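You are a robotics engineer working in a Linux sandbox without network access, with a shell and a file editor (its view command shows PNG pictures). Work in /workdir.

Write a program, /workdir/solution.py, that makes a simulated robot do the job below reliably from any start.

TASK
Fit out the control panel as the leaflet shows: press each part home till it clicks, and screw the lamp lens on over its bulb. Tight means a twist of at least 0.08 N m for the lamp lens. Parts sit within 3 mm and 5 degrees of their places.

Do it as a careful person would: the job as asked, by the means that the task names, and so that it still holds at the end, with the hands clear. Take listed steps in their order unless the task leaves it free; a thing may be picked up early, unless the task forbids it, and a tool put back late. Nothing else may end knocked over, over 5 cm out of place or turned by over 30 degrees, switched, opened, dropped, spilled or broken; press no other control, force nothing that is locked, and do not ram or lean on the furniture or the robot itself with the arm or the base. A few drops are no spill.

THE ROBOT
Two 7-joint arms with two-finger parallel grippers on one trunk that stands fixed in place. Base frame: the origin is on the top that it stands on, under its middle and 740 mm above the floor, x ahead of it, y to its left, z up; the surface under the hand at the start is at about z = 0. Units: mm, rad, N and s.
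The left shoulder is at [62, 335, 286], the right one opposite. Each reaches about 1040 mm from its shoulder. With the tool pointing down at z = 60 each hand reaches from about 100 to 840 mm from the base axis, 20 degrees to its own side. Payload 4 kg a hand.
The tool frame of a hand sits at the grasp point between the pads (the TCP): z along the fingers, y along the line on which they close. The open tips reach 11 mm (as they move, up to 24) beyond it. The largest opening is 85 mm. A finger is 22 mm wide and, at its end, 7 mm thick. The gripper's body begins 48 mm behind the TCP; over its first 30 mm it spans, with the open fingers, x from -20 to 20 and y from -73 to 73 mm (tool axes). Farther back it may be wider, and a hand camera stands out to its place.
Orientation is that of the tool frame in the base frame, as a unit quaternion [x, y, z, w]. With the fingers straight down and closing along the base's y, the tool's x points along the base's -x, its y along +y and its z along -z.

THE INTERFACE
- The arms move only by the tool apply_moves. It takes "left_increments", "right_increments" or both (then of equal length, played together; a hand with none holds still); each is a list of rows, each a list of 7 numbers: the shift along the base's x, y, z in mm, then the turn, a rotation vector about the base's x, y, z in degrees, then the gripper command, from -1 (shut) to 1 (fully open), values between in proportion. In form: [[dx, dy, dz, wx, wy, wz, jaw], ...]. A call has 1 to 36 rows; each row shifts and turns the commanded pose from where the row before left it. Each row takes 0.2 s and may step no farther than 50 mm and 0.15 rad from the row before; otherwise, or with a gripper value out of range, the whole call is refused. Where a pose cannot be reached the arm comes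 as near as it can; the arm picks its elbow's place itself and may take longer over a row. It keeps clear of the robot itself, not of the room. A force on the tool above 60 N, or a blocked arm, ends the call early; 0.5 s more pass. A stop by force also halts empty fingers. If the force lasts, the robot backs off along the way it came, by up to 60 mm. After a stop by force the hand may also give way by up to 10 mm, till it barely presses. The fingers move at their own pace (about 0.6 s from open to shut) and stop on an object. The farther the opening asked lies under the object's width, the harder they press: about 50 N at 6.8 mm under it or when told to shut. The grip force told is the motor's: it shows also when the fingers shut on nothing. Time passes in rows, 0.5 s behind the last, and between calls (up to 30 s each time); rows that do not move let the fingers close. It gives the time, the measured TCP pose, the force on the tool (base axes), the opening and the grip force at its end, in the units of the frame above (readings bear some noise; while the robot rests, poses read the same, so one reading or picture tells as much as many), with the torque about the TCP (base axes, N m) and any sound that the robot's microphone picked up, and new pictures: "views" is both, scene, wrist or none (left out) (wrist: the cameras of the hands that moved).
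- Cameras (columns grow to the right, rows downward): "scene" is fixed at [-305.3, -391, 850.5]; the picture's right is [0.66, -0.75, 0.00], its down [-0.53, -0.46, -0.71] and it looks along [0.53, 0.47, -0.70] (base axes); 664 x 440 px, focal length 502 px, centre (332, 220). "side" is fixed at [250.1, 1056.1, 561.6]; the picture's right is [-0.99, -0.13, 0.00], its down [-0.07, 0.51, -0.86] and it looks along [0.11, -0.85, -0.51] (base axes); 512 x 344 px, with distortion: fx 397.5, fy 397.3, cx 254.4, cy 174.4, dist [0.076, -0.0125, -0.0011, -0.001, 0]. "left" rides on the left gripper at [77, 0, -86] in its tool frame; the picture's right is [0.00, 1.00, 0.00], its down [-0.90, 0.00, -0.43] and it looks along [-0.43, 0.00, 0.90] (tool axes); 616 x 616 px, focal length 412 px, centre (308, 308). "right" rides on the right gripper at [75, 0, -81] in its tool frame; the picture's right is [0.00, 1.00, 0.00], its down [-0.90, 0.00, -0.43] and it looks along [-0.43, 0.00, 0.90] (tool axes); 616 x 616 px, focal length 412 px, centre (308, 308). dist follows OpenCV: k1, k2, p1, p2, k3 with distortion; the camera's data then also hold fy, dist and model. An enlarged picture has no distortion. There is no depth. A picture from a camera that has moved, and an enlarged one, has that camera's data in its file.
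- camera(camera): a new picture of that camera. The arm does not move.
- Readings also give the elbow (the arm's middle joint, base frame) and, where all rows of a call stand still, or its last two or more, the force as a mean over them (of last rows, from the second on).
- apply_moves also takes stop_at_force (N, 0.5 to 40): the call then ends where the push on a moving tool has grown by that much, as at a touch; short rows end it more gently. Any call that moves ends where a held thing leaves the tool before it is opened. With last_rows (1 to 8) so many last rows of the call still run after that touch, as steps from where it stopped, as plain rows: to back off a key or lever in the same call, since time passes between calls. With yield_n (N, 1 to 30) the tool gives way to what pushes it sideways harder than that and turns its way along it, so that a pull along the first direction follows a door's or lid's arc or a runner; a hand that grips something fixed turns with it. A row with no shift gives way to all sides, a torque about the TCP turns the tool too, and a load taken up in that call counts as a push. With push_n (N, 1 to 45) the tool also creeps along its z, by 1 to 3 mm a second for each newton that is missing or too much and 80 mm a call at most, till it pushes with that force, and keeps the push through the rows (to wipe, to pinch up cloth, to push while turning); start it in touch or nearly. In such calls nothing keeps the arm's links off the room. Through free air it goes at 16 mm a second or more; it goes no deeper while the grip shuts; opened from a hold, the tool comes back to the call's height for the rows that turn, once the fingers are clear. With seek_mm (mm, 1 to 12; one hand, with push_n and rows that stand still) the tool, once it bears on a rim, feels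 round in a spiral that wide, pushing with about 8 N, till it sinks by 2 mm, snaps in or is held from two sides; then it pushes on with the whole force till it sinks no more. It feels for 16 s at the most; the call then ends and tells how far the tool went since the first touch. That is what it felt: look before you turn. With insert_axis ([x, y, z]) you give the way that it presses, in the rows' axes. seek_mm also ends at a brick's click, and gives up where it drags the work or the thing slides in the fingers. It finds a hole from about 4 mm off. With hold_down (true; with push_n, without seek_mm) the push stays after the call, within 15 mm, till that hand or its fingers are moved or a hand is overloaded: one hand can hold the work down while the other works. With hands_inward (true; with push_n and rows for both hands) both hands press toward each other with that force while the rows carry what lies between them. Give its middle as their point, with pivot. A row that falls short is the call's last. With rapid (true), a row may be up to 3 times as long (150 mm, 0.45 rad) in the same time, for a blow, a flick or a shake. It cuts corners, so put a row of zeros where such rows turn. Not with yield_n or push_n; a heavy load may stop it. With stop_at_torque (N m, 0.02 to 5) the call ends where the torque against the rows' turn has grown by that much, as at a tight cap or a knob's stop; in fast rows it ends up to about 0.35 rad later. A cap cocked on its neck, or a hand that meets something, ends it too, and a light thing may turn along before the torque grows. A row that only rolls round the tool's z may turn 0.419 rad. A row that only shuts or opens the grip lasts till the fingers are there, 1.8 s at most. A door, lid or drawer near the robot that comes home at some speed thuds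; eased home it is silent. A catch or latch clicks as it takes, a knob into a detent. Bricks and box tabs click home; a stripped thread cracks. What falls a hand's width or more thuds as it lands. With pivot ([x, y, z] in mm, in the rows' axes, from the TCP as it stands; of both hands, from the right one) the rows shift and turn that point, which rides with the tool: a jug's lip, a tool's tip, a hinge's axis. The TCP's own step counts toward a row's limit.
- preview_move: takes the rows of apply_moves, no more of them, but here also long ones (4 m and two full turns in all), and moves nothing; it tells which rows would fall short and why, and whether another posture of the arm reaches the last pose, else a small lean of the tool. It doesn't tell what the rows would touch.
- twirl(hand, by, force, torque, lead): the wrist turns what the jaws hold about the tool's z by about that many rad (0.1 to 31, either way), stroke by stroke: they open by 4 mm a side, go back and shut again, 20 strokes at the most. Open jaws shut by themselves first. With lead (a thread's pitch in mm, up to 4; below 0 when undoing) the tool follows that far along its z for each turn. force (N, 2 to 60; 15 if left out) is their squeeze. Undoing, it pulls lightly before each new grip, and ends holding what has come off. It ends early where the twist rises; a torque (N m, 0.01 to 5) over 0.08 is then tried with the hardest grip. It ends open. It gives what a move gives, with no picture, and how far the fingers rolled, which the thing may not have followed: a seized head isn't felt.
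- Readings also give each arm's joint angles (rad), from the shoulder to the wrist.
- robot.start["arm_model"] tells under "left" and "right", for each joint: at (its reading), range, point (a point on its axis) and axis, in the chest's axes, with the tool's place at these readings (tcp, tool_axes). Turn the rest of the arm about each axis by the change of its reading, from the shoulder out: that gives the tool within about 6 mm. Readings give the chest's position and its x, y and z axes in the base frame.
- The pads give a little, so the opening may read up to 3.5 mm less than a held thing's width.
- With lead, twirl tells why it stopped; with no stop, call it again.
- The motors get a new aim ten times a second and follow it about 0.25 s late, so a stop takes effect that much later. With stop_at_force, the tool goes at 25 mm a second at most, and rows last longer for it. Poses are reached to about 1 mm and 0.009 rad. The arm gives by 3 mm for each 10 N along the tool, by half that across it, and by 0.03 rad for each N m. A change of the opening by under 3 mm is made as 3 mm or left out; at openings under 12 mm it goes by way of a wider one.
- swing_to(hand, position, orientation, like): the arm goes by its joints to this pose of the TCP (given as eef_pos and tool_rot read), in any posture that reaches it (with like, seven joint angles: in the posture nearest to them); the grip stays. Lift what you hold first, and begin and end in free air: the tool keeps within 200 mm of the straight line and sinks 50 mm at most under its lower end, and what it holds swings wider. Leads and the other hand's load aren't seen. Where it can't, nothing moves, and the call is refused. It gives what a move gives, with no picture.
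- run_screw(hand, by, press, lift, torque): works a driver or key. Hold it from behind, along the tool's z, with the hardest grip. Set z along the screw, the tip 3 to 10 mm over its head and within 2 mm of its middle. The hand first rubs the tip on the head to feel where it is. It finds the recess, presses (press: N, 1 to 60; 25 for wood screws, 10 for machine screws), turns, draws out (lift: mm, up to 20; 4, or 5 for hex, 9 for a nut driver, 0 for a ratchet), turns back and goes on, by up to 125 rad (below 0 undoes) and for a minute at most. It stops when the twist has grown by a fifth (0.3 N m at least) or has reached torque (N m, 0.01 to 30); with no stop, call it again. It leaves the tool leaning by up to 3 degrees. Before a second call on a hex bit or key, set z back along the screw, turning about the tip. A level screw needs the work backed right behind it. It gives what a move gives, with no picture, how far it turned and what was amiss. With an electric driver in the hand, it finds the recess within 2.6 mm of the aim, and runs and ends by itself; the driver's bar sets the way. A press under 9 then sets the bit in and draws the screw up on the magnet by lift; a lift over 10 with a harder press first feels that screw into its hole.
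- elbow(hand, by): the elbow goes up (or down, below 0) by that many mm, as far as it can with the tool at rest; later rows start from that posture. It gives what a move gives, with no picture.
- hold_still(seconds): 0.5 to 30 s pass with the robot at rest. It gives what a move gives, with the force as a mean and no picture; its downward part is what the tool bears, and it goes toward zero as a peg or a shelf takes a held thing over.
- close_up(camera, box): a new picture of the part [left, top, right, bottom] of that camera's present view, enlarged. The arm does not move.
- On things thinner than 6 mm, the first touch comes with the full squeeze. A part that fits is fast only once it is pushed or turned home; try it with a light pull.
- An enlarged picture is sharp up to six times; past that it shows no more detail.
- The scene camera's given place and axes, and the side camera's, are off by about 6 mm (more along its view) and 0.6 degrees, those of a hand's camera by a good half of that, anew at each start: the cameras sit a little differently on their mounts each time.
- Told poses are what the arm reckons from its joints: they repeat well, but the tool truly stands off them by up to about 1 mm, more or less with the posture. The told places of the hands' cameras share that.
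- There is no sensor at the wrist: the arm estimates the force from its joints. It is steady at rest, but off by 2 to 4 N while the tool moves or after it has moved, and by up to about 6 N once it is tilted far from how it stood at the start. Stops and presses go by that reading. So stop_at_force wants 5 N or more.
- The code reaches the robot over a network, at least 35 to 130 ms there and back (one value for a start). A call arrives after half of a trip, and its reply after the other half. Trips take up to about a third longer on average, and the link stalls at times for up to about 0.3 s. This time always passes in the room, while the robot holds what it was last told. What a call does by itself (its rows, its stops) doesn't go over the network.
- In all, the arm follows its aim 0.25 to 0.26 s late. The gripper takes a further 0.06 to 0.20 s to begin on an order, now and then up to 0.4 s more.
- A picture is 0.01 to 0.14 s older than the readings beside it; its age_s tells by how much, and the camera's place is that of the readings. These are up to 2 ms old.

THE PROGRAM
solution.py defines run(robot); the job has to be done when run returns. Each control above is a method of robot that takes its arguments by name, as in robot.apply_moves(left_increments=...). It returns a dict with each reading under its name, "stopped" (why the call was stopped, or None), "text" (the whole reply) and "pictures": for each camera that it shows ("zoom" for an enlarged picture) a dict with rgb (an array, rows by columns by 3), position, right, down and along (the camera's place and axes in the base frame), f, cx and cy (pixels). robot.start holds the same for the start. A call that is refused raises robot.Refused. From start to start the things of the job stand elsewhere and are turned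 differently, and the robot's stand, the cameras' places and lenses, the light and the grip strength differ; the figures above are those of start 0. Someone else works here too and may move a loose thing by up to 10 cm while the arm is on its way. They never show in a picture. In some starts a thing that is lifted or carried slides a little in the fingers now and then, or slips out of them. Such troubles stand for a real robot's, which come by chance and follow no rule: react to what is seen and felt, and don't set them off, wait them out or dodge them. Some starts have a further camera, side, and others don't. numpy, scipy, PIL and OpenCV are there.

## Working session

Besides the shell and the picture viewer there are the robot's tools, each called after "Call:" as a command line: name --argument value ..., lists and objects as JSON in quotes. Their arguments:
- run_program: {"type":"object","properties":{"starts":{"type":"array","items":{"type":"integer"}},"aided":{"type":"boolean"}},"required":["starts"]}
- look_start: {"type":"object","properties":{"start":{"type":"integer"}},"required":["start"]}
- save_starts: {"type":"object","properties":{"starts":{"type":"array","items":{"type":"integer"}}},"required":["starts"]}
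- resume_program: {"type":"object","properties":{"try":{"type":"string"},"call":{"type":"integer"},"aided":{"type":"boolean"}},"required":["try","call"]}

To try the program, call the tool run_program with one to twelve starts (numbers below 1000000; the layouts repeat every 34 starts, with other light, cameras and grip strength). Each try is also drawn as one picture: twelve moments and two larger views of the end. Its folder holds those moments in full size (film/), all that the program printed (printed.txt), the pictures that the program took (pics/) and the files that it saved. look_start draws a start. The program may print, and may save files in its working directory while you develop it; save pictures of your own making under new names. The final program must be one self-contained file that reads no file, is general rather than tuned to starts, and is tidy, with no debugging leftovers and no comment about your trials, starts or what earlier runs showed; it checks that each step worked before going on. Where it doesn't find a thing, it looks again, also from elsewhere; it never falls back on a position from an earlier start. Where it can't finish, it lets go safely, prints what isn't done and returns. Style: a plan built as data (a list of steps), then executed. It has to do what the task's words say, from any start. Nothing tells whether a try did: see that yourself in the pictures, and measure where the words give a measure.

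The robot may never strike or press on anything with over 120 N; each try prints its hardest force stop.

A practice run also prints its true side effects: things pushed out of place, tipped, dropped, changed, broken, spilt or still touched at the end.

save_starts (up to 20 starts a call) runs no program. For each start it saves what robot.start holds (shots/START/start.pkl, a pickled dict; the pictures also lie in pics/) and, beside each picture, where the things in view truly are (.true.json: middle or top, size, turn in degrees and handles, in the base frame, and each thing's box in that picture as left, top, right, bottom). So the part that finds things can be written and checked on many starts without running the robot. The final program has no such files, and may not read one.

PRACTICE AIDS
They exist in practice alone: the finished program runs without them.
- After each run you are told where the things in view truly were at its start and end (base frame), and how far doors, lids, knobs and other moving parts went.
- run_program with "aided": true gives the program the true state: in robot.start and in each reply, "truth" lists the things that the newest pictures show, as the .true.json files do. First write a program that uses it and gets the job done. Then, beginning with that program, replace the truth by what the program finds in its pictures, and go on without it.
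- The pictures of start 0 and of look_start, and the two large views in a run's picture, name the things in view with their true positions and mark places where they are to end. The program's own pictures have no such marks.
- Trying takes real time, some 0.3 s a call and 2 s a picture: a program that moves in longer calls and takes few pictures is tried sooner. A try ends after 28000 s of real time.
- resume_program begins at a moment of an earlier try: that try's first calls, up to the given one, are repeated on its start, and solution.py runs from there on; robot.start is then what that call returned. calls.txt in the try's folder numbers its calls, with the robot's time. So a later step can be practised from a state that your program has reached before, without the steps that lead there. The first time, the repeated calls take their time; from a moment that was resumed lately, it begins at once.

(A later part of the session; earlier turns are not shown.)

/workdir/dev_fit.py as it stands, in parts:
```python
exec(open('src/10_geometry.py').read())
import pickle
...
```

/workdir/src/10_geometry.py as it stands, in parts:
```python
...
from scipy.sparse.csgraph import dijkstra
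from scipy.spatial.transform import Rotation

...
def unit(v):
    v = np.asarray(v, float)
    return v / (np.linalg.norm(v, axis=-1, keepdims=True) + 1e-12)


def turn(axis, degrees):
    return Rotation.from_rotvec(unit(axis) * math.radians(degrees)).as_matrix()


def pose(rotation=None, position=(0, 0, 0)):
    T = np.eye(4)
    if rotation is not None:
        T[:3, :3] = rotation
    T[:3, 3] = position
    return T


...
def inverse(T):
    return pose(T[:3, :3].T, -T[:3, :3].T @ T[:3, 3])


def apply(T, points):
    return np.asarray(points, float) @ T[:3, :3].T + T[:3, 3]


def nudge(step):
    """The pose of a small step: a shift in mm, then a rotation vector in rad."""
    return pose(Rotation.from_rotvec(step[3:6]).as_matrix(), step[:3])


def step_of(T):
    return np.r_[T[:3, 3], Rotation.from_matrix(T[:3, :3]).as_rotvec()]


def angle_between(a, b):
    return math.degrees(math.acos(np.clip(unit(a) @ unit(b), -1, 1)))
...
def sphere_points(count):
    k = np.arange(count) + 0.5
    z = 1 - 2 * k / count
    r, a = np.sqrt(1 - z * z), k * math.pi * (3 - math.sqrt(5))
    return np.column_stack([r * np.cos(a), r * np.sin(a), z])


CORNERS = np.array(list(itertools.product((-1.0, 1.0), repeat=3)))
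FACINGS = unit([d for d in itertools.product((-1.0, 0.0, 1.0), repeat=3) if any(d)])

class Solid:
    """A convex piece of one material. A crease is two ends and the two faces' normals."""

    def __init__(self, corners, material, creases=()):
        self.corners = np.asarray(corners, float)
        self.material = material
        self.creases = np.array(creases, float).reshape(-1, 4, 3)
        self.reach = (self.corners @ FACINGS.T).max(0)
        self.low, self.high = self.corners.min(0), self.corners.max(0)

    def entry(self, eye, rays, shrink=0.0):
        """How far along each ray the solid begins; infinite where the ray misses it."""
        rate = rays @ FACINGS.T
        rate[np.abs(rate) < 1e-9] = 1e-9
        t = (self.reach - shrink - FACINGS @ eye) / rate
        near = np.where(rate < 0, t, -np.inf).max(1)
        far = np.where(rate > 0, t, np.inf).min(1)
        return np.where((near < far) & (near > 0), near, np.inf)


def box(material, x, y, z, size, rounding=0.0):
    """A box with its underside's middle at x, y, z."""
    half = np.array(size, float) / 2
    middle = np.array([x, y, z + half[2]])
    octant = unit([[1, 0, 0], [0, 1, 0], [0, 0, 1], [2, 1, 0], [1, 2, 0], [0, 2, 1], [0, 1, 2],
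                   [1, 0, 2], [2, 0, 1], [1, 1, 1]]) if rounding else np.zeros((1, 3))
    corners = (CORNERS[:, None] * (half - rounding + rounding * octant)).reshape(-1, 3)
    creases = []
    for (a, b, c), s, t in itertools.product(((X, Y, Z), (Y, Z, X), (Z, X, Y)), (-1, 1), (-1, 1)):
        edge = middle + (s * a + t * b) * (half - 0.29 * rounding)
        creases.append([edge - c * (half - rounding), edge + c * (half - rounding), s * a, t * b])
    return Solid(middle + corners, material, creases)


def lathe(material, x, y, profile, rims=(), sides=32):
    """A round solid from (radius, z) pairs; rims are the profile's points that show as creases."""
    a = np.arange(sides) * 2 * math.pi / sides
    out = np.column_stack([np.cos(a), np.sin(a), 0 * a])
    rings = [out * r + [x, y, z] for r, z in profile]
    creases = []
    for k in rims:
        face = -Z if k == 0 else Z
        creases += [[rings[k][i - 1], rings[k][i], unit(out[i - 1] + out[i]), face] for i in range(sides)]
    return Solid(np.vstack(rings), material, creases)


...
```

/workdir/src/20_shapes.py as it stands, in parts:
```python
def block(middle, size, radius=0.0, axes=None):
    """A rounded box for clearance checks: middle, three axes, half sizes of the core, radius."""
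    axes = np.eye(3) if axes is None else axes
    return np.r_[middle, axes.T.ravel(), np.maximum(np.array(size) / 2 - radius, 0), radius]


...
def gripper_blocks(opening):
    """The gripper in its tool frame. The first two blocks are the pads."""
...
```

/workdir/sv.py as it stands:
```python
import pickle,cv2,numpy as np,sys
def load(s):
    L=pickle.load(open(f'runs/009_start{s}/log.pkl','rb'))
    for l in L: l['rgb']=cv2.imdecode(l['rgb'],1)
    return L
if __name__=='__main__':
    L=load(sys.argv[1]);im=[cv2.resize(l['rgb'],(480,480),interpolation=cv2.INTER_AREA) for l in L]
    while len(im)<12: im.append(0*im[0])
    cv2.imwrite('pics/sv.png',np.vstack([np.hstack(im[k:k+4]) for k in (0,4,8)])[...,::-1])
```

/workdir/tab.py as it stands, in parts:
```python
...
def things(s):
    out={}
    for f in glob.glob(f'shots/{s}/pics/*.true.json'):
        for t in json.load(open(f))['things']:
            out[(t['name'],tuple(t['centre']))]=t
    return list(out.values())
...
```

```bash
cd /workdir && cp src/10_geometry.py old_geometry.py && sed -i "s#src/10_geometry.py#old_geometry.py#" dev_fit.py && python3 - <<'E'
s=open('src/10_geometry.py').read()
s=s[:s.index('class Solid:')].rstrip()+'\n'
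s=s.replace("from scipy.spatial.transform import Rotation","from scipy.spatial import ConvexHull\nfrom scipy.spatial.transform import Rotation")
s=s.replace('''def apply(T, points):
    return np.asarray(points, float) @ T[:3, :3].T + T[:3, 3]
''','''def apply(T, points):
    return np.asarray(points, float) @ T[:3, :3].T + T[:3, 3]


def poses_of(rotations, positions):
    T = np.tile(np.eye(4), (len(rotations), 1, 1))
    T[:, :3, :3], T[:, :3, 3] = rotations, positions
    return T


def about(point, rotation):
    """The pose that turns about a point."""
    return pose(rotation, point - rotation @ point)
''')
open('src/10_geometry.py','w').write(s)
E
cat > src/40_models.py <<'E'
class Solid:
    """A convex piece of one material. A crease is two ends and the two faces' normals."""

    def __init__(self, corners, material, creases=(), rounding=0.0, crisp=True):
        self.corners, self.material, self.crisp = np.asarray(corners, float), material, crisp
        self.creases = np.array(creases, float).reshape(-1, 4, 3)
        self.low, self.high = self.corners.min(0), self.corners.max(0)
        self.block = block((self.low + self.high) / 2, self.high - self.low, rounding)
        self.hull = ConvexHull(self.corners)
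        facings = np.unique(self.hull.equations[:, :3].round(6) + 0.0, axis=0)
        self.facings = facings if len(facings) < 36 else FACINGS
        self.reach = (self.corners @ self.facings.T).max(0)

    def entry(self, eye, rays, shrink=0.0):
        """How far along each ray the solid begins; infinite where the ray misses it."""
        rate = rays @ self.facings.T
        rate[np.abs(rate) < 1e-9] = 1e-9
        t = (self.reach - shrink - self.facings @ eye) / rate
        near = np.where(rate < 0, t, -np.inf).max(1)
        far = np.where(rate > 0, t, np.inf).min(1)
        return np.where((near < far) & (near > 0), near, np.inf)

    def contains(self, points, margin=0.0):
        return (points @ self.hull.equations[:, :3].T + self.hull.equations[:, 3] < margin).all(1)

    def surface(self, count, rng):
        """Evenly spread points on the solid, and its normals there."""
        corners = self.corners[self.hull.simplices]
        area = np.linalg.norm(np.cross(corners[:, 1] - corners[:, 0], corners[:, 2] - corners[:, 0]), axis=1)
        faces = rng.choice(len(area), 3 * count + 40, p=area / area.sum())
        pool = (corners[faces] * rng.dirichlet(np.ones(3), len(faces))[..., None]).sum(1)
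        spaced = pool + 0.3 * math.sqrt(self.hull.area / count) * self.hull.equations[faces, :3]
        chosen, distance = [], np.full(len(pool), np.inf)
        for _ in range(count):
            chosen.append(distance.argmax())
            distance = np.minimum(distance, ((spaced - spaced[chosen[-1]]) ** 2).sum(1))
        return pool[chosen], self.hull.equations[faces[chosen], :3]


def box(material, x, y, z, size, rounding=0.0, crisp=True):
    """A box with its underside's middle at x, y, z."""
    half = np.array(size, float) / 2
    middle = np.array([x, y, z + half[2]])
    octant = unit([[1, 0, 0], [0, 1, 0], [0, 0, 1], [2, 1, 0], [1, 2, 0], [0, 2, 1], [0, 1, 2],
                   [1, 0, 2], [2, 0, 1], [1, 1, 1]]) if rounding else np.zeros((1, 3))
    corners = (CORNERS[:, None] * (half - rounding + rounding * octant)).reshape(-1, 3)
    creases = []
    for (a, b, c), s, t in itertools.product(((X, Y, Z), (Y, Z, X), (Z, X, Y)), (-1, 1), (-1, 1)):
        edge = middle + (s * a + t * b) * (half - 0.29 * rounding)
        creases.append([edge - c * (half - rounding), edge + c * (half - rounding), s * a, t * b])
    return Solid(middle + corners, material, creases if min(size) > 1.2 and rounding < 2.1 else (), rounding, crisp)


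def lathe(material, x, y, profile, rims=(), sides=32):
    """A round solid from (radius, z) pairs; rims are the profile's points that show as creases."""
    a = np.arange(sides) * 2 * math.pi / sides
    out = np.column_stack([np.cos(a), np.sin(a), 0 * a])
    rings = [out * r + [x, y, z] for r, z in profile]
    creases = []
    for k in rims:
        face = -Z if k == 0 else Z
        creases += [[rings[k][i - 1], rings[k][i], unit(out[i - 1] + out[i]), face] for i in range(sides)]
    rounding = 0.4 * min(2 * max(r for r, _ in profile), profile[-1][1] - profile[0][1])
    return Solid(np.vstack(rings), material, creases, rounding)


def disc(material, x, y, z, radius, height):
    return lathe(material, x, y, [(radius, z), (radius, z + height)], rims=(0, 1) if height > 1.2 else ())


def pin(x, y, radius, length):
    return lathe("metal", x, y, [(0.3 * radius, -length), (radius, 1.4 * radius - length), (radius, 0)], sides=12)


def dome(radius, z, height, flat=0.0):
    """The profile of a rounded top, with a flat middle of the given radius."""
    return [(flat + (radius - flat) * math.cos(a), z + height * math.sin(a)) for a in np.radians([0, 18, 36, 54, 72, 88])]


class Model:
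    """A rigid thing made of solids, with points on its surface by which a pose is judged."""

    DIRECTIONS = sphere_points(120)

    def __init__(self, solids, count=0):
        self.solids = solids
        self.corners = np.vstack([s.corners for s in solids])
        self.low, self.high = self.corners.min(0), self.corners.max(0)
        self.middle = (self.low + self.high) / 2
        self.radius = np.linalg.norm(self.corners - self.middle, axis=1).max()
        self.blocks = np.array([s.block for s in solids if (s.high - s.low).min() > 0.2])
        if count:
            self.spread(count)

    def spread(self, count):
        rng, total, samples = np.random.default_rng(1), sum(s.hull.area for s in self.solids), []
        for solid in self.solids:
            number = max(7, round(count * solid.hull.area / total))
            points, normals = solid.surface(number, rng)
            bare = ~np.any([s.contains(points + 0.7 * normals) for s in self.solids], axis=0)
            samples += [(p, n * solid.hull.area / number, solid) for p, n in zip(points[bare], normals[bare])]
        self.points = np.array([s[0] for s in samples], np.float32)
        self.areas = np.array([s[1] for s in samples], np.float32)
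        self.materials = np.array([list(COLOURS).index(s[2].material) for s in samples])
        self.shown = np.ones((len(self.DIRECTIONS), len(samples)), np.float32)
        for solid in self.solids:
            others = np.array([s[2] is not solid for s in samples])
            for shown, eye in zip(self.shown, self.middle + 20 * self.radius * self.DIRECTIONS):
                shown[others & (solid.entry(eye, self.points - eye, 0.03) < 1)] = 0


RELAY_HOLES = list(itertools.product((-8, 8), (-5.5, 5.5)))
TIMER_HOLES = [(-10, -11), (-10, 11), (12, 0)]
PLUG_HOLES = [(0, -12), (0, 0), (0, 12)]
SEATS = {
    "link plug": [(68, -48, 24), (68, -118, 24)],
    "fuse": [(68, 125, 26), (68, 73, 26), (68, 21, 26)],
    "timer": [(-10, -84, 26)],
    "relay": [(-10, 125, 26), (-10, 69, 26), (-10, 13, 26)],
    "bulb": [(-76, 122, 38.8)],
    "lens": [(-76, 122, 28)],
    "green button": [(-76, 42, 30)],
    "black button": [(-76, -38, 30)],
    "red button": [(-76, -118, 30)],
}


def panel_solids():
    """The panel, with the origin under its middle and the bar of buttons toward -x."""
    solids = [box("grey", 0, 0, 0, (226, 319, 4), crisp=False), box("dark", -83, 0, 15.5, (62, 320, 10.8), 1),
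              box("white", -105, 0, 26.3, (18, 312, 0.05)), box("grey", 24, 0, 4, (9.6, 300, 14)),
              box("white", -10, 0, 4, (33.3, 300, 3.8))]
    for s in (-1, 1):
        solids += [box("grey", s * 112, 0, 0, (2.7, 320, 15.5)), box("grey", 0, s * 158.7, 0, (226.6, 2.7, 15.5))]
        for x in (-90, 90):
            solids += [box("grey", x, s * 171, 0, (26, 24, 3)), disc("metal", x, s * 172.5, 3, 7.2, 8)]
    for kind, material, size, holes, radius in (("relay", "dark", (46, 28), RELAY_HOLES, 2.9),
                                                ("timer", "dark", (50, 48), TIMER_HOLES, 3.4),
                                                ("link plug", "green", (18, 42), PLUG_HOLES, 2.7),
                                                ("fuse", "white", (70, 30), [], 0)):
        for x, y, z in SEATS[kind]:
            solids.append(box(material, x, y, 4, (*size, z - 4)))
            solids += [disc("dark", x + dx, y + dy, z, radius, 0.05) for dx, dy in holes]
    solids += [box("dark", x + dx, y, z, (12.6, 5, 0.05)) for x, y, z in SEATS["fuse"] for dx in (-17, 17)]
    for x, y, _ in SEATS["green button"] + SEATS["black button"] + SEATS["red button"]:
        solids += [disc("metal", x, y, 26.3, 16, 3.7), lathe("white", x, y, [(5, 30), (5, 36.8), (3.4, 38.3)])]
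    x, y, z = SEATS["bulb"][0]
    return solids + [disc("metal", x, y, 26.3, 16, 1.7), disc("dark", x, y, 28, 10, z - 28), disc("dark", x, y, z, 5.9, 0.05)]


def part_solids():
    """The parts as they stand when fitted, with the origin in the middle of the face that they sit on."""
    return {
        "link plug": [box("green", 0, 0, 0, (14, 38, 18), 1)] + [pin(x, y, 1.3, 9) for x, y in PLUG_HOLES]
        + [disc("metal", x, y, 18, 2.5, 0.6) for x, y in PLUG_HOLES],
        "fuse": [box("porcelain", 0, 0, 0, (54, 24, 10), 2), box("porcelain", 0, 0, 10, (44, 18, 18), 3),
                 box("maroon", 0, 0, 28, (18, 6, 0.4))] + [box("brass", x, 0, -10, (10, 3, 10)) for x in (-17, 17)],
        "timer": [box("beige", 0, 0, 0, (44, 44, 44), 2), box("porcelain", 0, 0, 44, (40, 40, 0.1)),
                  disc("dark", 0, 0, 44, 10, 5), box("maroon", -22, 0, 32, (0.2, 24, 8))]
        + [pin(x, y, 1.8, 10) for x, y in TIMER_HOLES],
        "relay": [box("blue", 0, 0, 5, (28, 22, 30), 1), box("dark", 0, 0, 0, (28, 22, 5))]
        + [pin(x, y, 1.5, 9) for x, y in RELAY_HOLES],
        "bulb": [lathe("white", 0, 0, [(7, 0)] + dome(7, 9, 6), rims=(0,)), lathe("metal", 0, 0, [(3, -9), (4, -7.5), (4, 0)])],
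        "lens": [lathe("orange", 0, 0, [(14.3, 0)] + dome(14.3, 27, 8), rims=(0,)), disc("rust", 0, 0, -0.1, 11, 0.1)],
        "green button": [disc("green", 0, 0, 0, 13.5, 16)],
        "black button": [disc("dark", 0, 0, 0, 13.5, 16)],
        "red button": [lathe("red", 0, 0, [(13.5, 0), (20, 10)] + dome(20, 14, 10))],
    }


def holder_solids(depth):
    return [box("pine", 0, 0, 0, (depth, 160, 18))]


def leaflet_solids():
    """A tent that stands with the middle of its front foot at the origin."""
    return [Solid([(x, y, z) for x, z in ((0, 0), (150, 265), (193, 0)) for y in (-210, 210)], "paper")]
E
python3 - <<'E'
import pickle,cv2,numpy as np
L=pickle.load(open('/workdir/calib0.pkl','rb'))
cv2.imwrite('/workdir/pics/a.png',np.vstack([np.hstack([L[i]['rgb'] for i in r]) for r in ((38,40,46),(58,49,22))])[...,::-1])
E
```

```text
(no output)
```

View /workdir/pics/a.png

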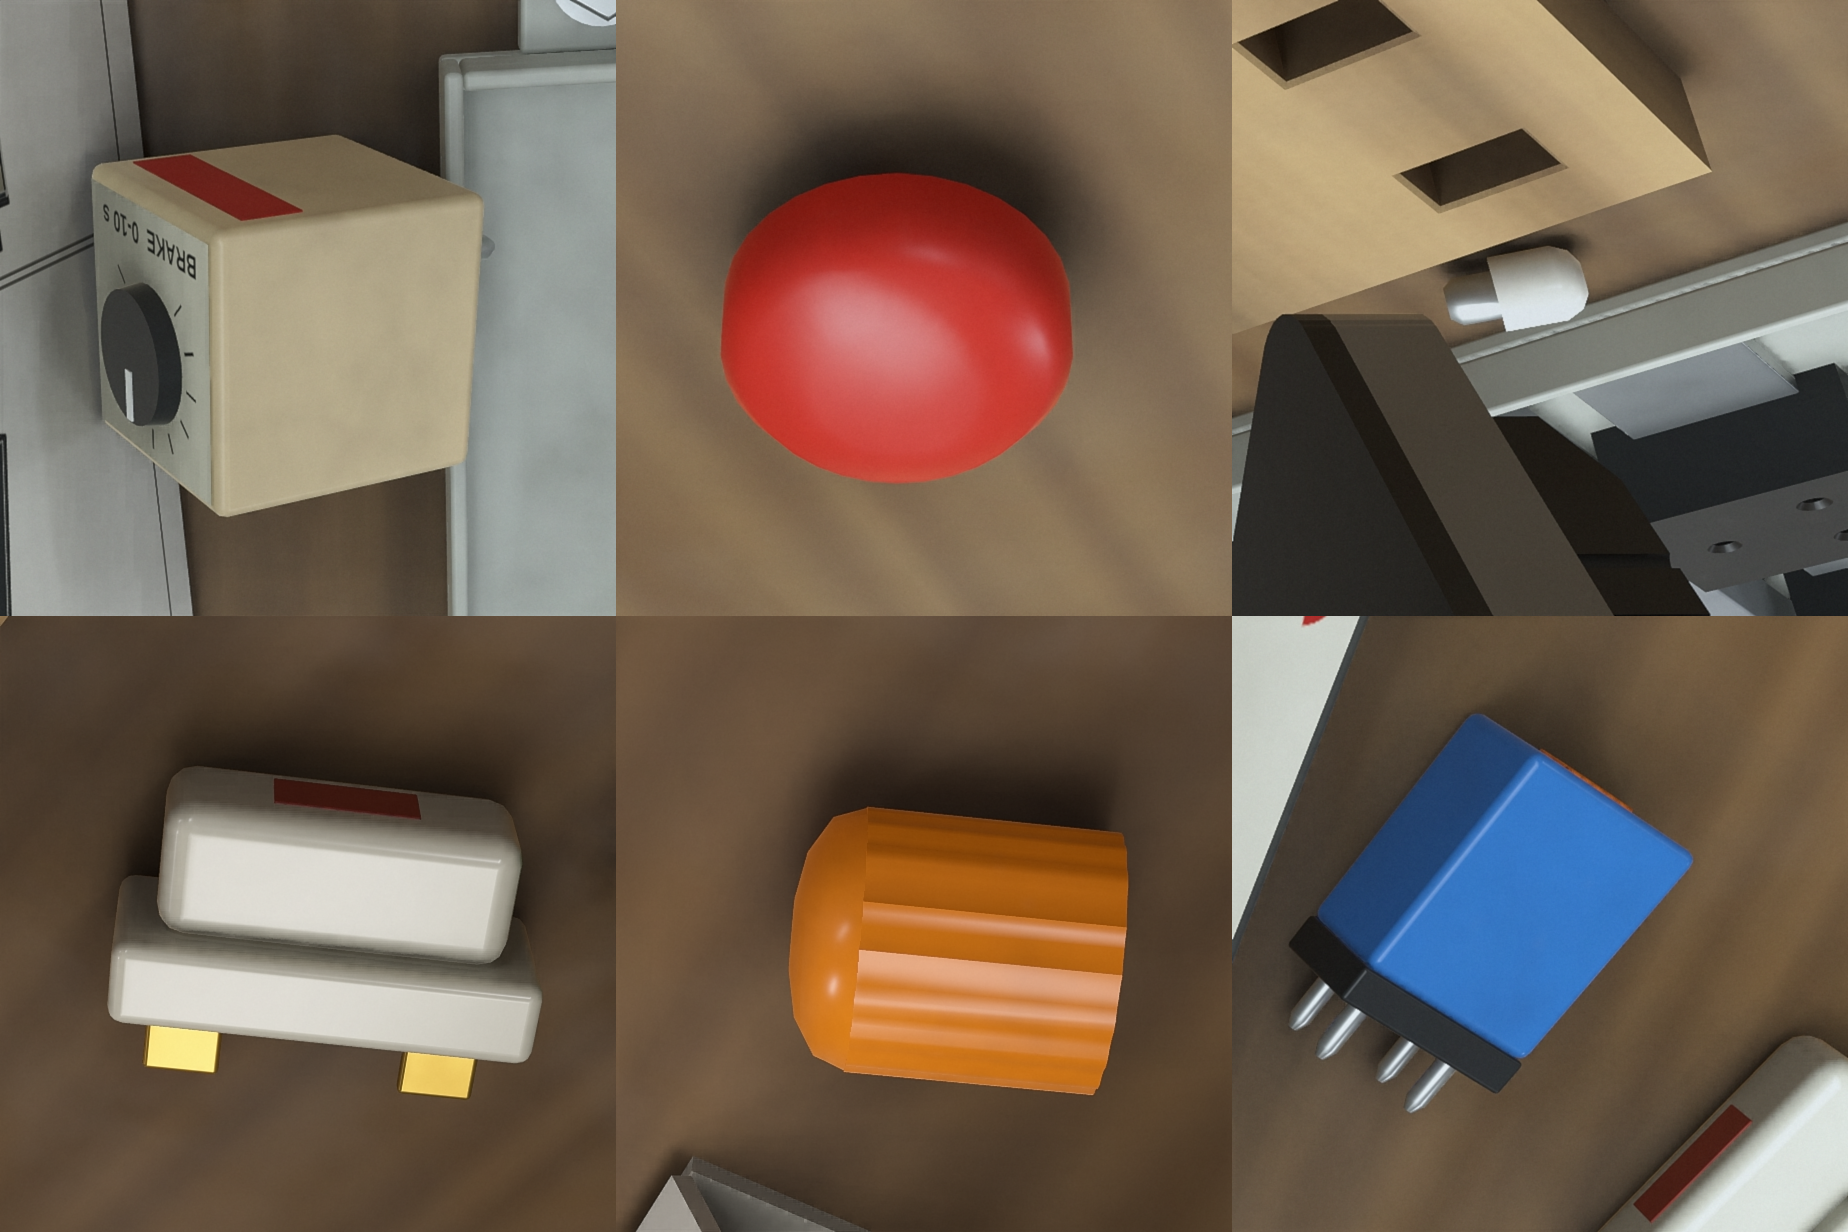

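```bash
cd /workdir && cat > src/35_colours.py <<'E'
# Per material: log(red / green), log(green / blue), the spread of both, how far gloss and shade
# may scale them, and the range of log brightness beside the bench's wood.
COLOURS = {
    "wood": (0.23, 0.30, 0.06, (0.5, 1.3), (-1.2, 0.25)),
    "pine": (0.18, 0.37, 0.06, (0.7, 1.2), (-0.5, 0.8)),
    "grey": (-0.02, 0.0, 0.05, (1, 1), (0.0, 0.8)),
    "white": (0.0, 0.0, 0.05, (1, 1), (0.4, 1.3)),
    "porcelain": (0.03, 0.07, 0.045, (0.3, 1.3), (0.2, 1.2)),
    "beige": (0.09, 0.23, 0.045, (0.6, 1.2), (0.2, 1.0)),
    "dark": (0.0, 0.0, 0.06, (1, 1), (-1.5, 0.0)),
    "metal": (0.0, 0.0, 0.07, (1, 1), (-0.7, 1.3)),
    "green": (-0.8, 0.6, 0.12, (0.4, 1.3), (-1.0, 1.0)),
    "blue": (-0.85, -0.52, 0.12, (0.4, 1.4), (-1.0, 1.0)),
    "red": (1.2, 0.08, 0.12, (0.4, 1.3), (-1.0, 1.0)),
    "maroon": (0.95, 0.1, 0.12, (0.5, 1.4), (-1.0, 0.6)),
    "orange": (0.55, 1.3, 0.15, (0.5, 1.3), (-0.8, 1.0)),
    "rust": (0.55, 1.0, 0.15, (0.5, 1.3), (-1.5, 0.0)),
    "brass": (0.17, 0.7, 0.1, (0.7, 1.4), (-0.6, 1.1)),
    "paper": (0.0, 0.03, 0.06, (1, 1), (-0.3, 1.0)),
}
E
cat > src/50_vision.py <<'E'
MATERIALS = list(COLOURS)
UNKNOWN = len(MATERIALS)
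WOBBLE = np.array([0.3, 0.3, 0.3, 0.0006, 0.0006, 0.0006])
MOUNT_SPREAD = np.array([5, 5, 10, 0.01, 0.01, 0.01])


def spread_of(mm, degrees):
    return np.r_[np.broadcast_to(mm, 3), np.radians(np.broadcast_to(degrees, 3))]


def solids_of(blocks):
    """Plain boxes in place of blocks, for what only hides things."""
    return [Solid(b[:3] + (CORNERS * (b[12:15] + b[15])) @ b[3:12].reshape(3, 3), None) for b in blocks]


class View:
    """A picture, and what the things known so far lead one to expect in its pixels."""

    def __init__(self, picture, hand=None):
        axes = np.column_stack([picture[name] for name in ("right", "down", "along")])
        self.told = self.pose = pose(Rotation.from_matrix(axes).as_matrix(), picture["position"])
        self.rgb, self.hand, self.f = np.asarray(picture["rgb"])[..., :3], hand, float(picture["f"])
        self.centre = np.array([picture["cx"], picture["cy"]]) - 0.5
        self.size = np.array(self.rgb.shape[1::-1])
        self.cast, self.robot = np.zeros(2), []

    @property
    def eye(self):
        return self.pose[:3, 3]

    def project(self, points):
        local = (points - self.eye) @ self.pose[:3, :3]
        return local[..., :2] / np.maximum(local[..., 2:], 1) * self.f + self.centre, local[..., 2]

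    def rays(self, pixels):
        return np.concatenate([(pixels - self.centre) / self.f, np.ones((*pixels.shape[:-1], 1))], -1) @ self.pose[:3, :3].T

    def lookup(self, points):
        """The pixel of each point, and whether the point shows there."""
        pixels, depth = self.project(points)
        u, v = np.moveaxis(np.clip(pixels + 0.5, 0, self.size - 1).astype(int), -1, 0)
        inside = ((pixels >= 0) & (pixels <= self.size - 1)).all(-1) & (depth > 20)
        return (v, u), inside & (depth < self.depth[v, u] + 2.5)

    def expect(self, things):
        """Work out depth and material in each pixel from (solids, pose) pairs."""
        self.depth = np.full(self.size[::-1], 3000, np.float32)
        self.label = np.full(self.size[::-1], UNKNOWN, np.uint8)
        for solids, T in things + self.robot:
            self.draw(solids, T)
        self.weigh()
        return self

    def draw(self, solids, T):
        eye = apply(inverse(T), self.eye)
        for solid in solids:
            pixels, depth = self.project(apply(T, solid.corners))
            left, top = np.clip(pixels.min(0), 0, self.size).astype(int)
            right, bottom = np.clip(pixels.max(0) + 2, 0, self.size).astype(int)
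            if depth.max() < 20 or right - left < 2 or bottom - top < 2:
                continue
            columns, rows = (right - left + 2) // 3, (bottom - top + 2) // 3
            grid = np.stack(np.meshgrid(left - 0.5 + (np.arange(columns) + 0.5) * (right - left) / columns,
                                        top - 0.5 + (np.arange(rows) + 0.5) * (bottom - top) / rows), -1)
            depth = solid.entry(eye, self.rays(grid).reshape(-1, 3) @ T[:3, :3]).reshape(rows, columns)
            depth = cv2.resize(depth.astype(np.float32), (right - left, bottom - top), interpolation=cv2.INTER_NEAREST_EXACT)
            nearer = depth < self.depth[top:bottom, left:right] + 0.3
            self.depth[top:bottom, left:right][nearer] = depth[nearer]
            self.label[top:bottom, left:right][nearer] = MATERIALS.index(solid.material) if solid.material else UNKNOWN

    def tones(self):
        """Two ratios between the colours, and the brightness, all as logarithms."""
        red, green, blue = cv2.split(cv2.log(cv2.GaussianBlur(self.rgb.astype(np.float32), (0, 0), 0.7) + 12))
        return red - green - np.float32(self.cast[0]), green - blue - np.float32(self.cast[1]), (red + green + blue) / 3

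    def lighting(self, light):
        """How bright the bench's wood would be around each pixel."""
        albedo = np.array([ALBEDO.get(name, np.nan) for name in MATERIALS] + [np.nan], np.float32)
        level = (light - albedo[self.label])[::8, ::8]
        known = np.isfinite(level)
        if known.mean() < 0.08:
            return np.float32(np.median(light) - 0.2)
        field = np.full_like(level, np.median(level[known]))
        level, blur = np.where(known, level, field), min(20.0, 5.0 * self.f / np.median(self.depth))
        for tolerance in (0.3, 0.2, 0.15):
            weight = known / (1 + ((level - field) / tolerance) ** 2) ** 2 + np.float32(1e-3)
            field = cv2.GaussianBlur(weight * level, (0, 0), blur) / cv2.GaussianBlur(weight, (0, 0), blur)
        return cv2.resize(field, tuple(map(int, self.size)))

    def weigh(self):
        """How well each pixel suits each material, and how well it suits what is expected there."""
        a, b, light = self.tones()
        light = light - self.lighting(light)
        self.suits = np.empty((UNKNOWN, *a.shape), np.uint8)
        for suits, (ma, mb, spread, (least, most), (dark, bright)) in zip(self.suits, COLOURS.values()):
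            scale = np.clip((a * ma + b * mb) / (ma * ma + mb * mb + 1e-6), least, most)
            miss = ((a - scale * ma) ** 2 + (b - scale * mb) ** 2) / spread ** 2
            suits[:] = 255 / (1 + (miss + (light - np.clip(light, dark, bright)) ** 2 / 0.12 ** 2) / 6) ** 3
        self.explain()

    def explain(self):
        self.usual = np.zeros_like(self.label)
        for k in np.flatnonzero(np.bincount(self.label.ravel())):
            near = cv2.dilate((self.label == k).astype(np.uint8), np.ones((5, 5), np.uint8))
            self.usual = np.maximum(self.usual, near * (self.suits[k] if k < UNKNOWN else np.uint8(UNKNOWN_SUITS)))


ALBEDO = {"wood": 0.0, "grey": 0.55, "white": 0.8, "pine": 0.45}
UNKNOWN_SUITS = 200
FOR, AGAINST = (np.log(np.arange(256, dtype=np.float32) / 255 + floor) for floor in (0.06, 0.2))


def colour_score(model, poses, view):
    """For each pose, the evidence in the picture's colours, and the area of the model that shows."""
    total, area = np.empty((2, len(poses)))
    for k in range(0, len(poses), 500):
        local = (inverse(view.pose) @ poses[k:k + 500]).astype(np.float32)
        R, t = local[:, :3, :3], local[:, :3, 3]
        x, y, z = (R[:, i] @ model.points.T + t[:, i, None] for i in range(3))
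        scale = np.float32(view.f) / np.maximum(z, 20)
        u, v = (x * scale + np.float32(view.centre[0] + 0.5)), (y * scale + np.float32(view.centre[1] + 0.5))
        inside = (u >= 0) & (u < view.size[0]) & (v >= 0) & (v < view.size[1]) & (z > 20)
        index = (v.astype(np.int32) * int(view.size[0]) + u.astype(np.int32)) * inside
        toward = unit(-np.einsum("nji,nj->ni", R, t) - model.middle).astype(np.float32)
        weight = np.maximum(toward @ model.areas.T, 0) * model.shown[(toward @ model.DIRECTIONS.T).argmax(1)]
        weight *= inside & (z < view.depth.take(index) + 2.5)
        gain = FOR.take(view.suits.take(index + model.materials * view.depth.size)) - AGAINST.take(view.usual.take(index))
        total[k:k + 500], area[k:k + 500] = (weight * gain).sum(1), weight.sum(1)
    return total, area


def judge(model, poses, views):
    return sum(colour_score(model, poses, view)[0] for view in views)


def climb(model, poses, views, spread, rounds=8, tries=24, axes=None, keep=1.0):
    """Improve each pose by ever smaller random steps; gives the poses, best first, and their scores."""
    rng, axes = np.random.default_rng(2), np.eye(3) if axes is None else axes
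    poses = np.array(poses).reshape(-1, 4, 4)
    for k in range(rounds):
        steps = rng.normal(0, 1, (len(poses), tries, 6)) * spread * 0.75 ** k * rng.uniform(0.2, 1, (len(poses), tries, 1))
        steps[:, 0] = 0
        turns = Rotation.from_rotvec(steps[..., 3:].reshape(-1, 3) @ axes.T).as_matrix()
        trial = poses.repeat(tries, 0)
        middles = trial[:, :3, :3] @ model.middle + trial[:, :3, 3] + steps[..., :3].reshape(-1, 3) @ axes.T
        turns = turns @ trial[:, :3, :3]
        trial = poses_of(turns, middles - turns @ model.middle)
        scores = judge(model, trial, views).reshape(-1, tries)
        order = np.argsort(-scores.max(1))[:math.ceil(keep * len(poses))]
        poses, scores = trial.reshape(-1, tries, 4, 4)[order, scores.argmax(1)[order]], scores.max(1)[order]
    return poses, scores


def outline(model, T, view):
    """Points on the model's visible edges, and the edges' normals in the picture."""
    eye, segments, owners = apply(inverse(T), view.eye), [np.empty((0, 2, 3))], []
    for k, solid in enumerate(model.solids):
        pixels, depth = view.project(apply(T, solid.corners))
        if solid.crisp and depth.min() > 20 and (pixels.max(0) > 0).all() and (pixels.min(0) < view.size).all():
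            ring = solid.corners[cv2.convexHull(pixels.astype(np.float32), returnPoints=False)[:, 0]]
            facing = (unit(eye - solid.creases[:, :1]) * solid.creases[:, 2:]).sum(2).min(1) > 0.15
            segments += [np.stack([ring, np.roll(ring, -1, 0)], 1), solid.creases[facing, :2]]
            owners += [k] * (len(ring) + facing.sum())
    segments = np.vstack(segments)
    ends = view.project(apply(T, segments))[0]
    length = np.linalg.norm(ends[:, 1] - ends[:, 0], axis=1)
    run = np.r_[0, np.cumsum(length)]
    places = np.arange(0.5, run[-1], np.clip(run[-1] / 400, 1.5, 6))
    i = np.searchsorted(run, places) - 1
    points = segments[i, 0] + ((places - run[i]) / length[i])[:, None] * (segments[i, 1] - segments[i, 0])
    normals, owners = unit(ends[i, 1] - ends[i, 0])[:, ::-1] * [1, -1], np.array(owners, int)[i]
    pixels, depth = view.project(apply(T, points))
    keep = ((pixels > 5) & (pixels < view.size - 6)).all(1)
    for side in (-4, 4):
        u, v = np.clip(pixels + side * normals, 0, view.size - 1).astype(int).T
        keep &= depth < view.depth[v, u] + 4
    points, normals, owners = points[keep], normals[keep], owners[keep]
    hidden, near = np.zeros(len(points), bool), 1 - 0.4 / np.linalg.norm(points - eye, axis=1)
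    for k, solid in enumerate(model.solids):
        hidden |= (owners != k) & (solid.entry(eye, points - eye, 0.02) < near)
    return points[~hidden], normals[~hidden]


def find_edges(model, T, view, reach):
    """Edge points of the model, the planes through the camera in which the picture has them, and their contrast."""
    points, normals = outline(model, T, view)
    if not len(points):
        return points, points, np.empty(0)
    pixels, depth = view.project(apply(T, points))
    reach = float(np.clip(reach * view.f / np.median(depth), 1.5, 40))
    offsets = np.arange(-math.ceil(reach) - 2, math.ceil(reach) + 2.1, 0.5)
    image, profile = cv2.GaussianBlur(view.rgb.astype(np.float32), (0, 0), 0.7), 0
    for along in (-1.5, 0, 1.5):
        line = ((pixels + along * normals[:, ::-1] * [1, -1])[:, None] + offsets[:, None] * normals[:, None]).astype(np.float32)
        profile = profile + cv2.remap(image, line[..., 0], line[..., 1], cv2.INTER_LINEAR, borderMode=cv2.BORDER_REPLICATE) / 3
    slope = np.linalg.norm(profile[:, 4:] - profile[:, :-4], axis=2)
    before, here, after, offsets = slope[:, :-2], slope[:, 1:-1], slope[:, 2:], offsets[3:-3]
    merit = ((here >= before) & (here > after)) * np.minimum(here, 40) * np.exp(-0.5 * (offsets / (0.6 * reach)) ** 2)
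    best = np.arange(len(points)), merit.argmax(1)
    offset = offsets[best[1]] + 0.25 * (before - after)[best] / np.minimum((before - 2 * here + after)[best], -1e-6)
    planes = unit(np.column_stack([view.f * normals, -(normals * (pixels - view.centre)).sum(1) - offset]))
    return points, planes, np.where(merit[best] > 0, here[best], 0)


def adjust(found, views, start, axes, spread, tolerances, state=None, mounts=False):
    """Least squares for a step of the thing about the axes, a wobble of each view and a step of each camera mount."""
    count = len(views)
    prior = np.r_[spread, np.tile(WOBBLE, count), np.tile(MOUNT_SPREAD * (1 if mounts else 1e-4), 2)] ** -2.0
    state = np.zeros(len(prior)) if state is None else state
    for tolerance in tolerances:
        centred = axes @ nudge(state)
        T = centred @ inverse(axes) @ start
        normal, pull = np.diag(prior), prior * state
        for k, (view, (points, planes, contrast)) in enumerate(zip(views, found)):
            own, mount = np.arange(6) + 6 * (k + 1), np.arange(6) + 6 * (count + 1 + (view.hand == "right"))
            camera = view.pose @ nudge(state[own] + state[mount])
            local = apply(inverse(camera) @ T, points)
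            miss = (planes * local).sum(1)
            facing = planes @ camera[:3, :3].T @ axes[:3, :3]
            lever = (apply(T, points) - centred[:3, 3]) @ axes[:3, :3]
            by_camera = -np.hstack([planes, np.cross(local, planes)])
            J = np.hstack([facing, np.cross(lever, facing), by_camera, by_camera])
            scale = np.maximum(tolerance, 0.45 * local[:, 2] / view.f)
            weight = 0.15 * np.clip(contrast / 12 - 0.3, 0, 1) / scale ** 2 / (1 + (miss / scale) ** 2) ** 2
            columns = np.r_[np.arange(6), own, mount]
            normal[np.ix_(columns, columns)] += J.T @ (J * weight[:, None])
            pull[columns] += J.T @ (weight * miss)
        state = state - np.linalg.solve(normal, pull)
    return axes @ nudge(state) @ inverse(axes) @ start, state


def fit(model, start, views, reaches, spread, axes=None):
    """The pose at which the model's edges lie on the pictures' edges, and the share of them that does."""
    axes = pose(None, apply(start, model.middle)) if axes is None else axes
    T, state = start, np.zeros(6 * len(views) + 18)
    for reach in reaches:
        seen = [view.pose @ inverse(view.pose @ nudge(state[6 * k + 6:6 * k + 12])) @ T for k, view in enumerate(views)]
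        found = [find_edges(model, S, view, reach) for S, view in zip(seen, views)]
        T, state = adjust(found, views, start, axes, spread, reach * np.array([0.8, 0.5, 0.3, 0.3]), state)
    shares = []
    for k, (view, (points, planes, contrast)) in enumerate(zip(views, found)):
        local = apply(inverse(view.pose @ nudge(state[6 * k + 6:6 * k + 12])) @ T, points)
        close = np.abs((planes * local).sum(1)) < np.maximum(0.35, 0.8 * local[:, 2] / view.f)
        shares += list(close * np.clip(contrast / 10 - 0.3, 0, 1))
    return T, sum(shares) / (len(shares) + 5)
E
cat > lib.py <<'E'
import glob,pickle,time,sys
for _f in sorted(glob.glob('/workdir/src/*.py')): exec(compile(open(_f).read(),_f,'exec'))
np.set_printoptions(precision=2,suppress=True,linewidth=200)
def overlay(view,items,scale=1,crop=None,size=None):
    im=cv2.resize(np.ascontiguousarray(view.rgb),None,fx=scale,fy=scale,interpolation=cv2.INTER_CUBIC)
    for model,T in items:
        p,_=outline(model,T,view);uv=(view.project(apply(T,p))[0]+.5)*scale-.5
        for q in uv: cv2.circle(im,(int(q[0]*8),int(q[1]*8)),6,(255,0,255),-1,cv2.LINE_AA,3)
    if crop is not None:
        uv,d=view.project(np.array(crop[0]));r=crop[1]*view.f/d*scale;c=(uv+.5)*scale
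        im=cv2.resize(cv2.getRectSubPix(im,(int(2*r),int(2*r)),tuple(map(float,c))),(size,size),interpolation=cv2.INTER_AREA)
    elif size: im=cv2.resize(im,(size,size),interpolation=cv2.INTER_AREA)
    return im
def sheet(ims,cols,name='a'):
    ims=list(ims)
    while len(ims)%cols: ims.append(0*ims[0])
    cv2.imwrite(f'/workdir/pics/{name}.png',np.vstack([np.hstack(ims[k:k+cols]) for k in range(0,len(ims),cols)])[...,::-1])
E
cat > t_cal.py <<'E'
exec(open('lib.py').read())
import sv
t=time.time();PANEL=Model(panel_solids(),1200);print('model',time.time()-t,len(PANEL.points))
TABLE=[box('wood',350,0,-30,(900,2000,30))]
OUT={}
for s in [0,1,5,6,7,9,12,14,16,18,24,28]:
    L=sv.load(s);V=[];t=time.time()
    for l in L:
        v=View(l,l['hand']);v.robot=[(solids_of(gripper_blocks(l['w'][l['hand']])),l['tools'][l['hand']])];V.append(v.expect([(TABLE,np.eye(4))]))
    t1=time.time()
    g=np.array([pose(turn(Z,a),(x,y,0)) for x in range(220,430,15) for y in range(-350,351,15) for a in (-10,0,10)])
    sc=judge(PANEL,g,[V[0],V[6]]);P,sc=climb(PANEL,g[np.argsort(-sc)[:8]],[V[0],V[6]],spread_of((8,8,0),(0,0,4)),keep=.7)
    t2=time.time();T=P[0];found=[];use=[]
    for v in V:
        c,a=colour_score(PANEL,T[None],v)
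        if a[0]<25000: continue
        Q,_=climb(PANEL,T,[v],spread_of((5,5,8),(0,0,1)),10,40)
        Q,sh=fit(PANEL,Q[0],[v],[4,3,2,1.5,1],spread_of(10,1))
        print('  ',v.hand,int(a[0]),round(c[0]/a[0],2),Q[:3,3],round(sh,2),end='')
        if sh>.4: use.append(v);found.append(find_edges(PANEL,Q,v,1))
    T,st=adjust(found,use,T,T,spread_of((30,30,1),(.1,.1,10)),[30,10,3,1,.5,.3,.3],mounts=True)
    print('\n',s,P[0][:3,3],T[:3,3],np.degrees(step_of(T)[3:]),st[-12:]*np.tile([1,1,1,57.3,57.3,57.3],2),np.abs(st[6:-12].reshape(-1,6)[:,:3]).max().round(2),np.diff([t,t1,t2,time.time()]),flush=True)
    OUT[s]=(T,st[-12:])
pickle.dump(OUT,open('cal009.pkl','wb'))
E
python3 t_cal.py
```

```text
model 1.429626226425171 1085
   left 72166 0.77 [318.08 180.27  -0.23] 0.83   left 69050 0.21 [318.51 176.43  -0.36] 0.73   left 58077 0.66 [318.43 176.36   0.31] 0.86   left 34228 0.27 [319.34 175.77  -1.78] 0.77   left 49111 0.32 [323.92 176.23   0.25] 0.82   right 33318 0.61 [315.76 183.28 -13.54] 0.76
 0 [319.86 180.77   0.  ] [320.54 178.55  -0.11] [-0.07  0.01 -0.12] [ -2.96  -1.35  -0.75   0.04   0.06   0.16   4.12   0.65 -12.24  -0.33  -0.03   0.35] 0.14 [0.64 0.12 0.79]
   left 48906 0.26 [ 322.28 -126.68   -0.85] 0.77   left 34923 0.38 [ 322.34 -124.8    -0.59] 0.86   right 76740 -0.17 [ 318.95 -117.65   -5.22] 0.49   right 68855 -0.35 [ 322.28 -118.74   -6.73] 0.78   right 58489 -0.38 [ 322.69 -117.89   -5.95] 0.7   right 48182 -0.15 [ 319.53 -119.61  -10.28] 0.51
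 1 [ 316.64 -121.62    0.  ] [ 320.11 -120.87   -0.11] [-0.03 -0.02  0.06] [-2.4   0.12 -1.36 -0.09 -0.35  0.25  3.4   3.9  -3.95 -0.16 -0.18  0.25] 0.11 [0.63 0.13 0.72]
   left 30263 0.34 [ 318.14 -219.9    -2.23] 0.33   right 72362 0.89 [ 321.48 -221.31   -4.95] 0.81   right 69761 0.58 [ 319.75 -220.67   -4.68] 0.8   right 60443 0.73 [ 319.73 -221.56   -5.14] 0.82   right 38446 0.71 [ 319.14 -219.9    -8.61] 0.79   right 51587 0.72 [ 320.66 -218.85   -5.23] 0.75
 5 [ 322.28 -222.03    0.  ] [ 320.77 -220.29   -0.08] [ 0.02  0.01 -0.01] [ 0.    0.    0.    0.    0.    0.    1.26  2.08 -5.04  0.09 -0.21 -0.21] 0.11 [0.56 0.12 0.71]
   left 36485 0.93 [272.47 -73.37  -1.45] 0.36   left 57810 0.68 [270.66 -70.95   4.03] 0.66   left 55186 0.77 [271.19 -70.77   5.37] 0.81   left 29762 0.49 [268.93 -71.61   5.74] 0.78   right 68611 0.87 [271.58 -70.96   1.55] 0.56   right 60116 0.39 [269.7  -71.16   5.21] 0.73   right 73579 0.83 [270.08 -72.88   5.46] 0.85   right 47321 0.56 [270.92 -66.25   5.7 ] 0.77
 6 [271.45 -73.47   0.  ] [269.61 -70.13   0.14] [ 0.02  0.04 -0.03] [-2.54 -0.2   6.67  0.1   0.26  0.04 -1.82 -1.44  5.44  0.14  0.05 -0.39] 0.07 [0.56 0.11 1.04]
   left 48572 0.62 [ 318.49 -117.58   -1.13] 0.73   left 34599 0.81 [ 326.05 -118.77   -3.73] 0.44   right 77038 0.9 [ 322.65 -121.33   -1.81] 0.78   right 73549 0.59 [ 319.13 -121.61   -2.51] 0.75   right 57811 0.74 [ 318.84 -122.16   -2.09] 0.8   right 48213 0.56 [ 318.79 -116.87   -3.06] 0.74
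 7 [ 324.87 -120.95    0.  ] [ 320.44 -119.53   -0.02] [ 0.02 -0.    0.03] [-0.24  1.66  1.97  0.28  0.36  0.06 -0.7  -1.07 -2.93 -0.06 -0.16 -0.15] 0.2 [0.59 0.13 0.81]
   left 65019 0.54 [319.88  73.47   3.69] 0.59   left 70364 0.25 [326.33  78.57   3.48] 0.75   left 60765 0.37 [326.63  79.52   3.44] 0.84   left 46464 0.22 [322.18  82.74   0.3 ] 0.74   right 32900 -0.46 [315.78  84.86   4.48] 0.67   right 59071 -0.84 [317.08  86.28 -30.6 ] 0.17   right 42361 -0.72 [322.96  85.27   1.28] 0.61   right 30428 -1.09 [315.09  86.2  -32.02] 0.13
 9 [319.72  79.69   0.  ] [319.31  79.71   0.01] [ 0.01  0.03 -0.12] [-1.3   3.59  6.24 -0.09  0.02  0.28  2.72  2.6   6.44  0.04 -0.01  0.24] 0.15 [0.59 0.12 0.87]
   left 46484 0.76 [326.65 -21.55  -1.31] 0.39   left 70610 0.3 [320.88 -19.75  -5.04] 0.72   left 52211 0.55 [321.55 -19.01  -2.92] 0.73   left 37401 -0.27 [318.73 -25.21  -9.99] 0.6   right 55933 0.8 [326.54 -20.48  -3.41] 0.79   right 69149 0.22 [320.54 -25.93  -8.07] 0.49   right 56383 0.43 [319.48 -27.64  -4.63] 0.8   right 45031 -0.69 [316.08 -13.57  -8.36] 0.4
 12 [327.   -19.99   0.  ] [319.44 -20.51  -0.11] [0.01 0.04 0.11] [ 1.17  0.99 -2.54 -0.24  0.01  0.1  -6.41  1.78 -3.9  -0.   -0.01 -0.17] 0.07 [0.57 0.11 0.95]
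   left 50135 0.52 [ 317.57 -124.31   -7.96] 0.78   left 35267 0.65 [ 315.72 -123.25   -9.15] 0.89   right 76613 0.91 [ 321.77 -115.77    4.81] 0.81   right 68794 0.43 [ 327.04 -120.77    2.4 ] 0.78   right 57823 0.57 [ 326.79 -122.46    4.64] 0.87   right 48029 0.43 [ 322.04 -125.15   -0.42] 0.77
 14 [ 322.79 -117.04    0.  ] [ 321.14 -121.24   -0.07] [-0.03  0.01 -0.02] [ -0.68  -1.05 -11.55   0.07  -0.28   0.22   1.51   0.86   5.54  -0.31  -0.18  -0.31] 0.21 [0.6  0.13 0.78]
   left 66567 0.55 [320.27  79.58   0.47] 0.78   left 70934 0.09 [319.91  80.4    0.45] 0.7   left 60438 0.59 [321.49  81.22  -0.16] 0.62   left 46146 0.11 [321.31  77.15   2.72] 0.71   right 32996 1.03 [319.12  81.76  -2.86] 0.72   right 58403 0.54 [320.69  82.    -4.59] 0.69   right 41248 0.72 [325.75  81.    -2.16] 0.38   right 29152 -0.25 [320.09  85.34  -7.05] 0.37
 16 [321.6  82.7  -0. ] [319.94  80.34  -0.08] [ 0.03  0.02 -0.05] [-0.66  3.51  1.78  0.41  0.08  0.22 -1.22  0.51 -2.94 -0.29  0.2   0.14] 0.12 [0.56 0.13 0.93]
   left 72448 0.82 [269.73 227.41   2.66] 0.85   left 68405 0.59 [272.5  228.     2.77] 0.77   left 72446 0.69 [272.84 226.66  -1.44] 0.54   left 26223 0.43 [270.64 227.55   2.78] 0.77   left 41833 0.4 [270.86 228.03   2.86] 0.76   left 54013 0.57 [270.56 230.47   4.27] 0.78   right 25974 0.61 [263.63 229.98  -6.2 ] 0.67
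 18 [270.34 228.43   0.  ] [270.83 228.72  -0.02] [-0.06 -0.03 -0.02] [-1.47  1.36  3.25  0.14  0.07 -0.23 -0.4  -1.9  -6.39  0.12  0.01  0.12] 0.1 [0.58 0.11 0.86]
   left 30256 -0.06 [ 320.3  -221.91   -3.41] 0.79   right 72217 0.82 [ 314.76 -219.3     3.49] 0.82   right 69655 0.36 [ 321.07 -215.3     3.19] 0.77   right 61637 0.43 [ 321.49 -214.63    2.86] 0.79   right 38369 0.22 [ 319.39 -214.76    5.43] 0.76   right 51226 0.17 [ 323.9  -220.36    1.75] 0.75
 24 [ 315.7  -221.46    0.  ] [ 319.98 -220.41    0.03] [-0.04  0.06 -0.06] [ 0.44  0.87 -2.75 -0.03 -0.1   0.09  2.62 -1.69  3.5  -0.13  0.27  0.37] 0.1 [0.55 0.12 0.76]
   left 66421 0.65 [317.96  83.36   7.1 ] 0.81   left 70658 0.06 [314.74  80.24   7.68] 0.74   left 60384 0.52 [315.66  76.65   1.  ] 0.54   left 46261 0.03 [315.84  72.87   6.89] 0.72   right 32624 1.13 [317.24  82.34  -0.67] 0.8   right 58139 0.67 [321.97  81.43  -1.1 ] 0.74   right 41118 0.57 [322.8   80.51  -1.06] 0.77   right 28661 0.16 [322.18  81.78  -2.14] 0.54
 28 [319.46  82.93  -0.  ] [319.07  79.47   0.04] [ 0.03  0.06 -0.08] [-1.52 -4.55  4.93  0.21  0.21 -0.31  1.76  4.35  1.06  0.16 -0.01 -0.07] 0.21 [0.54 0.11 0.95]
```

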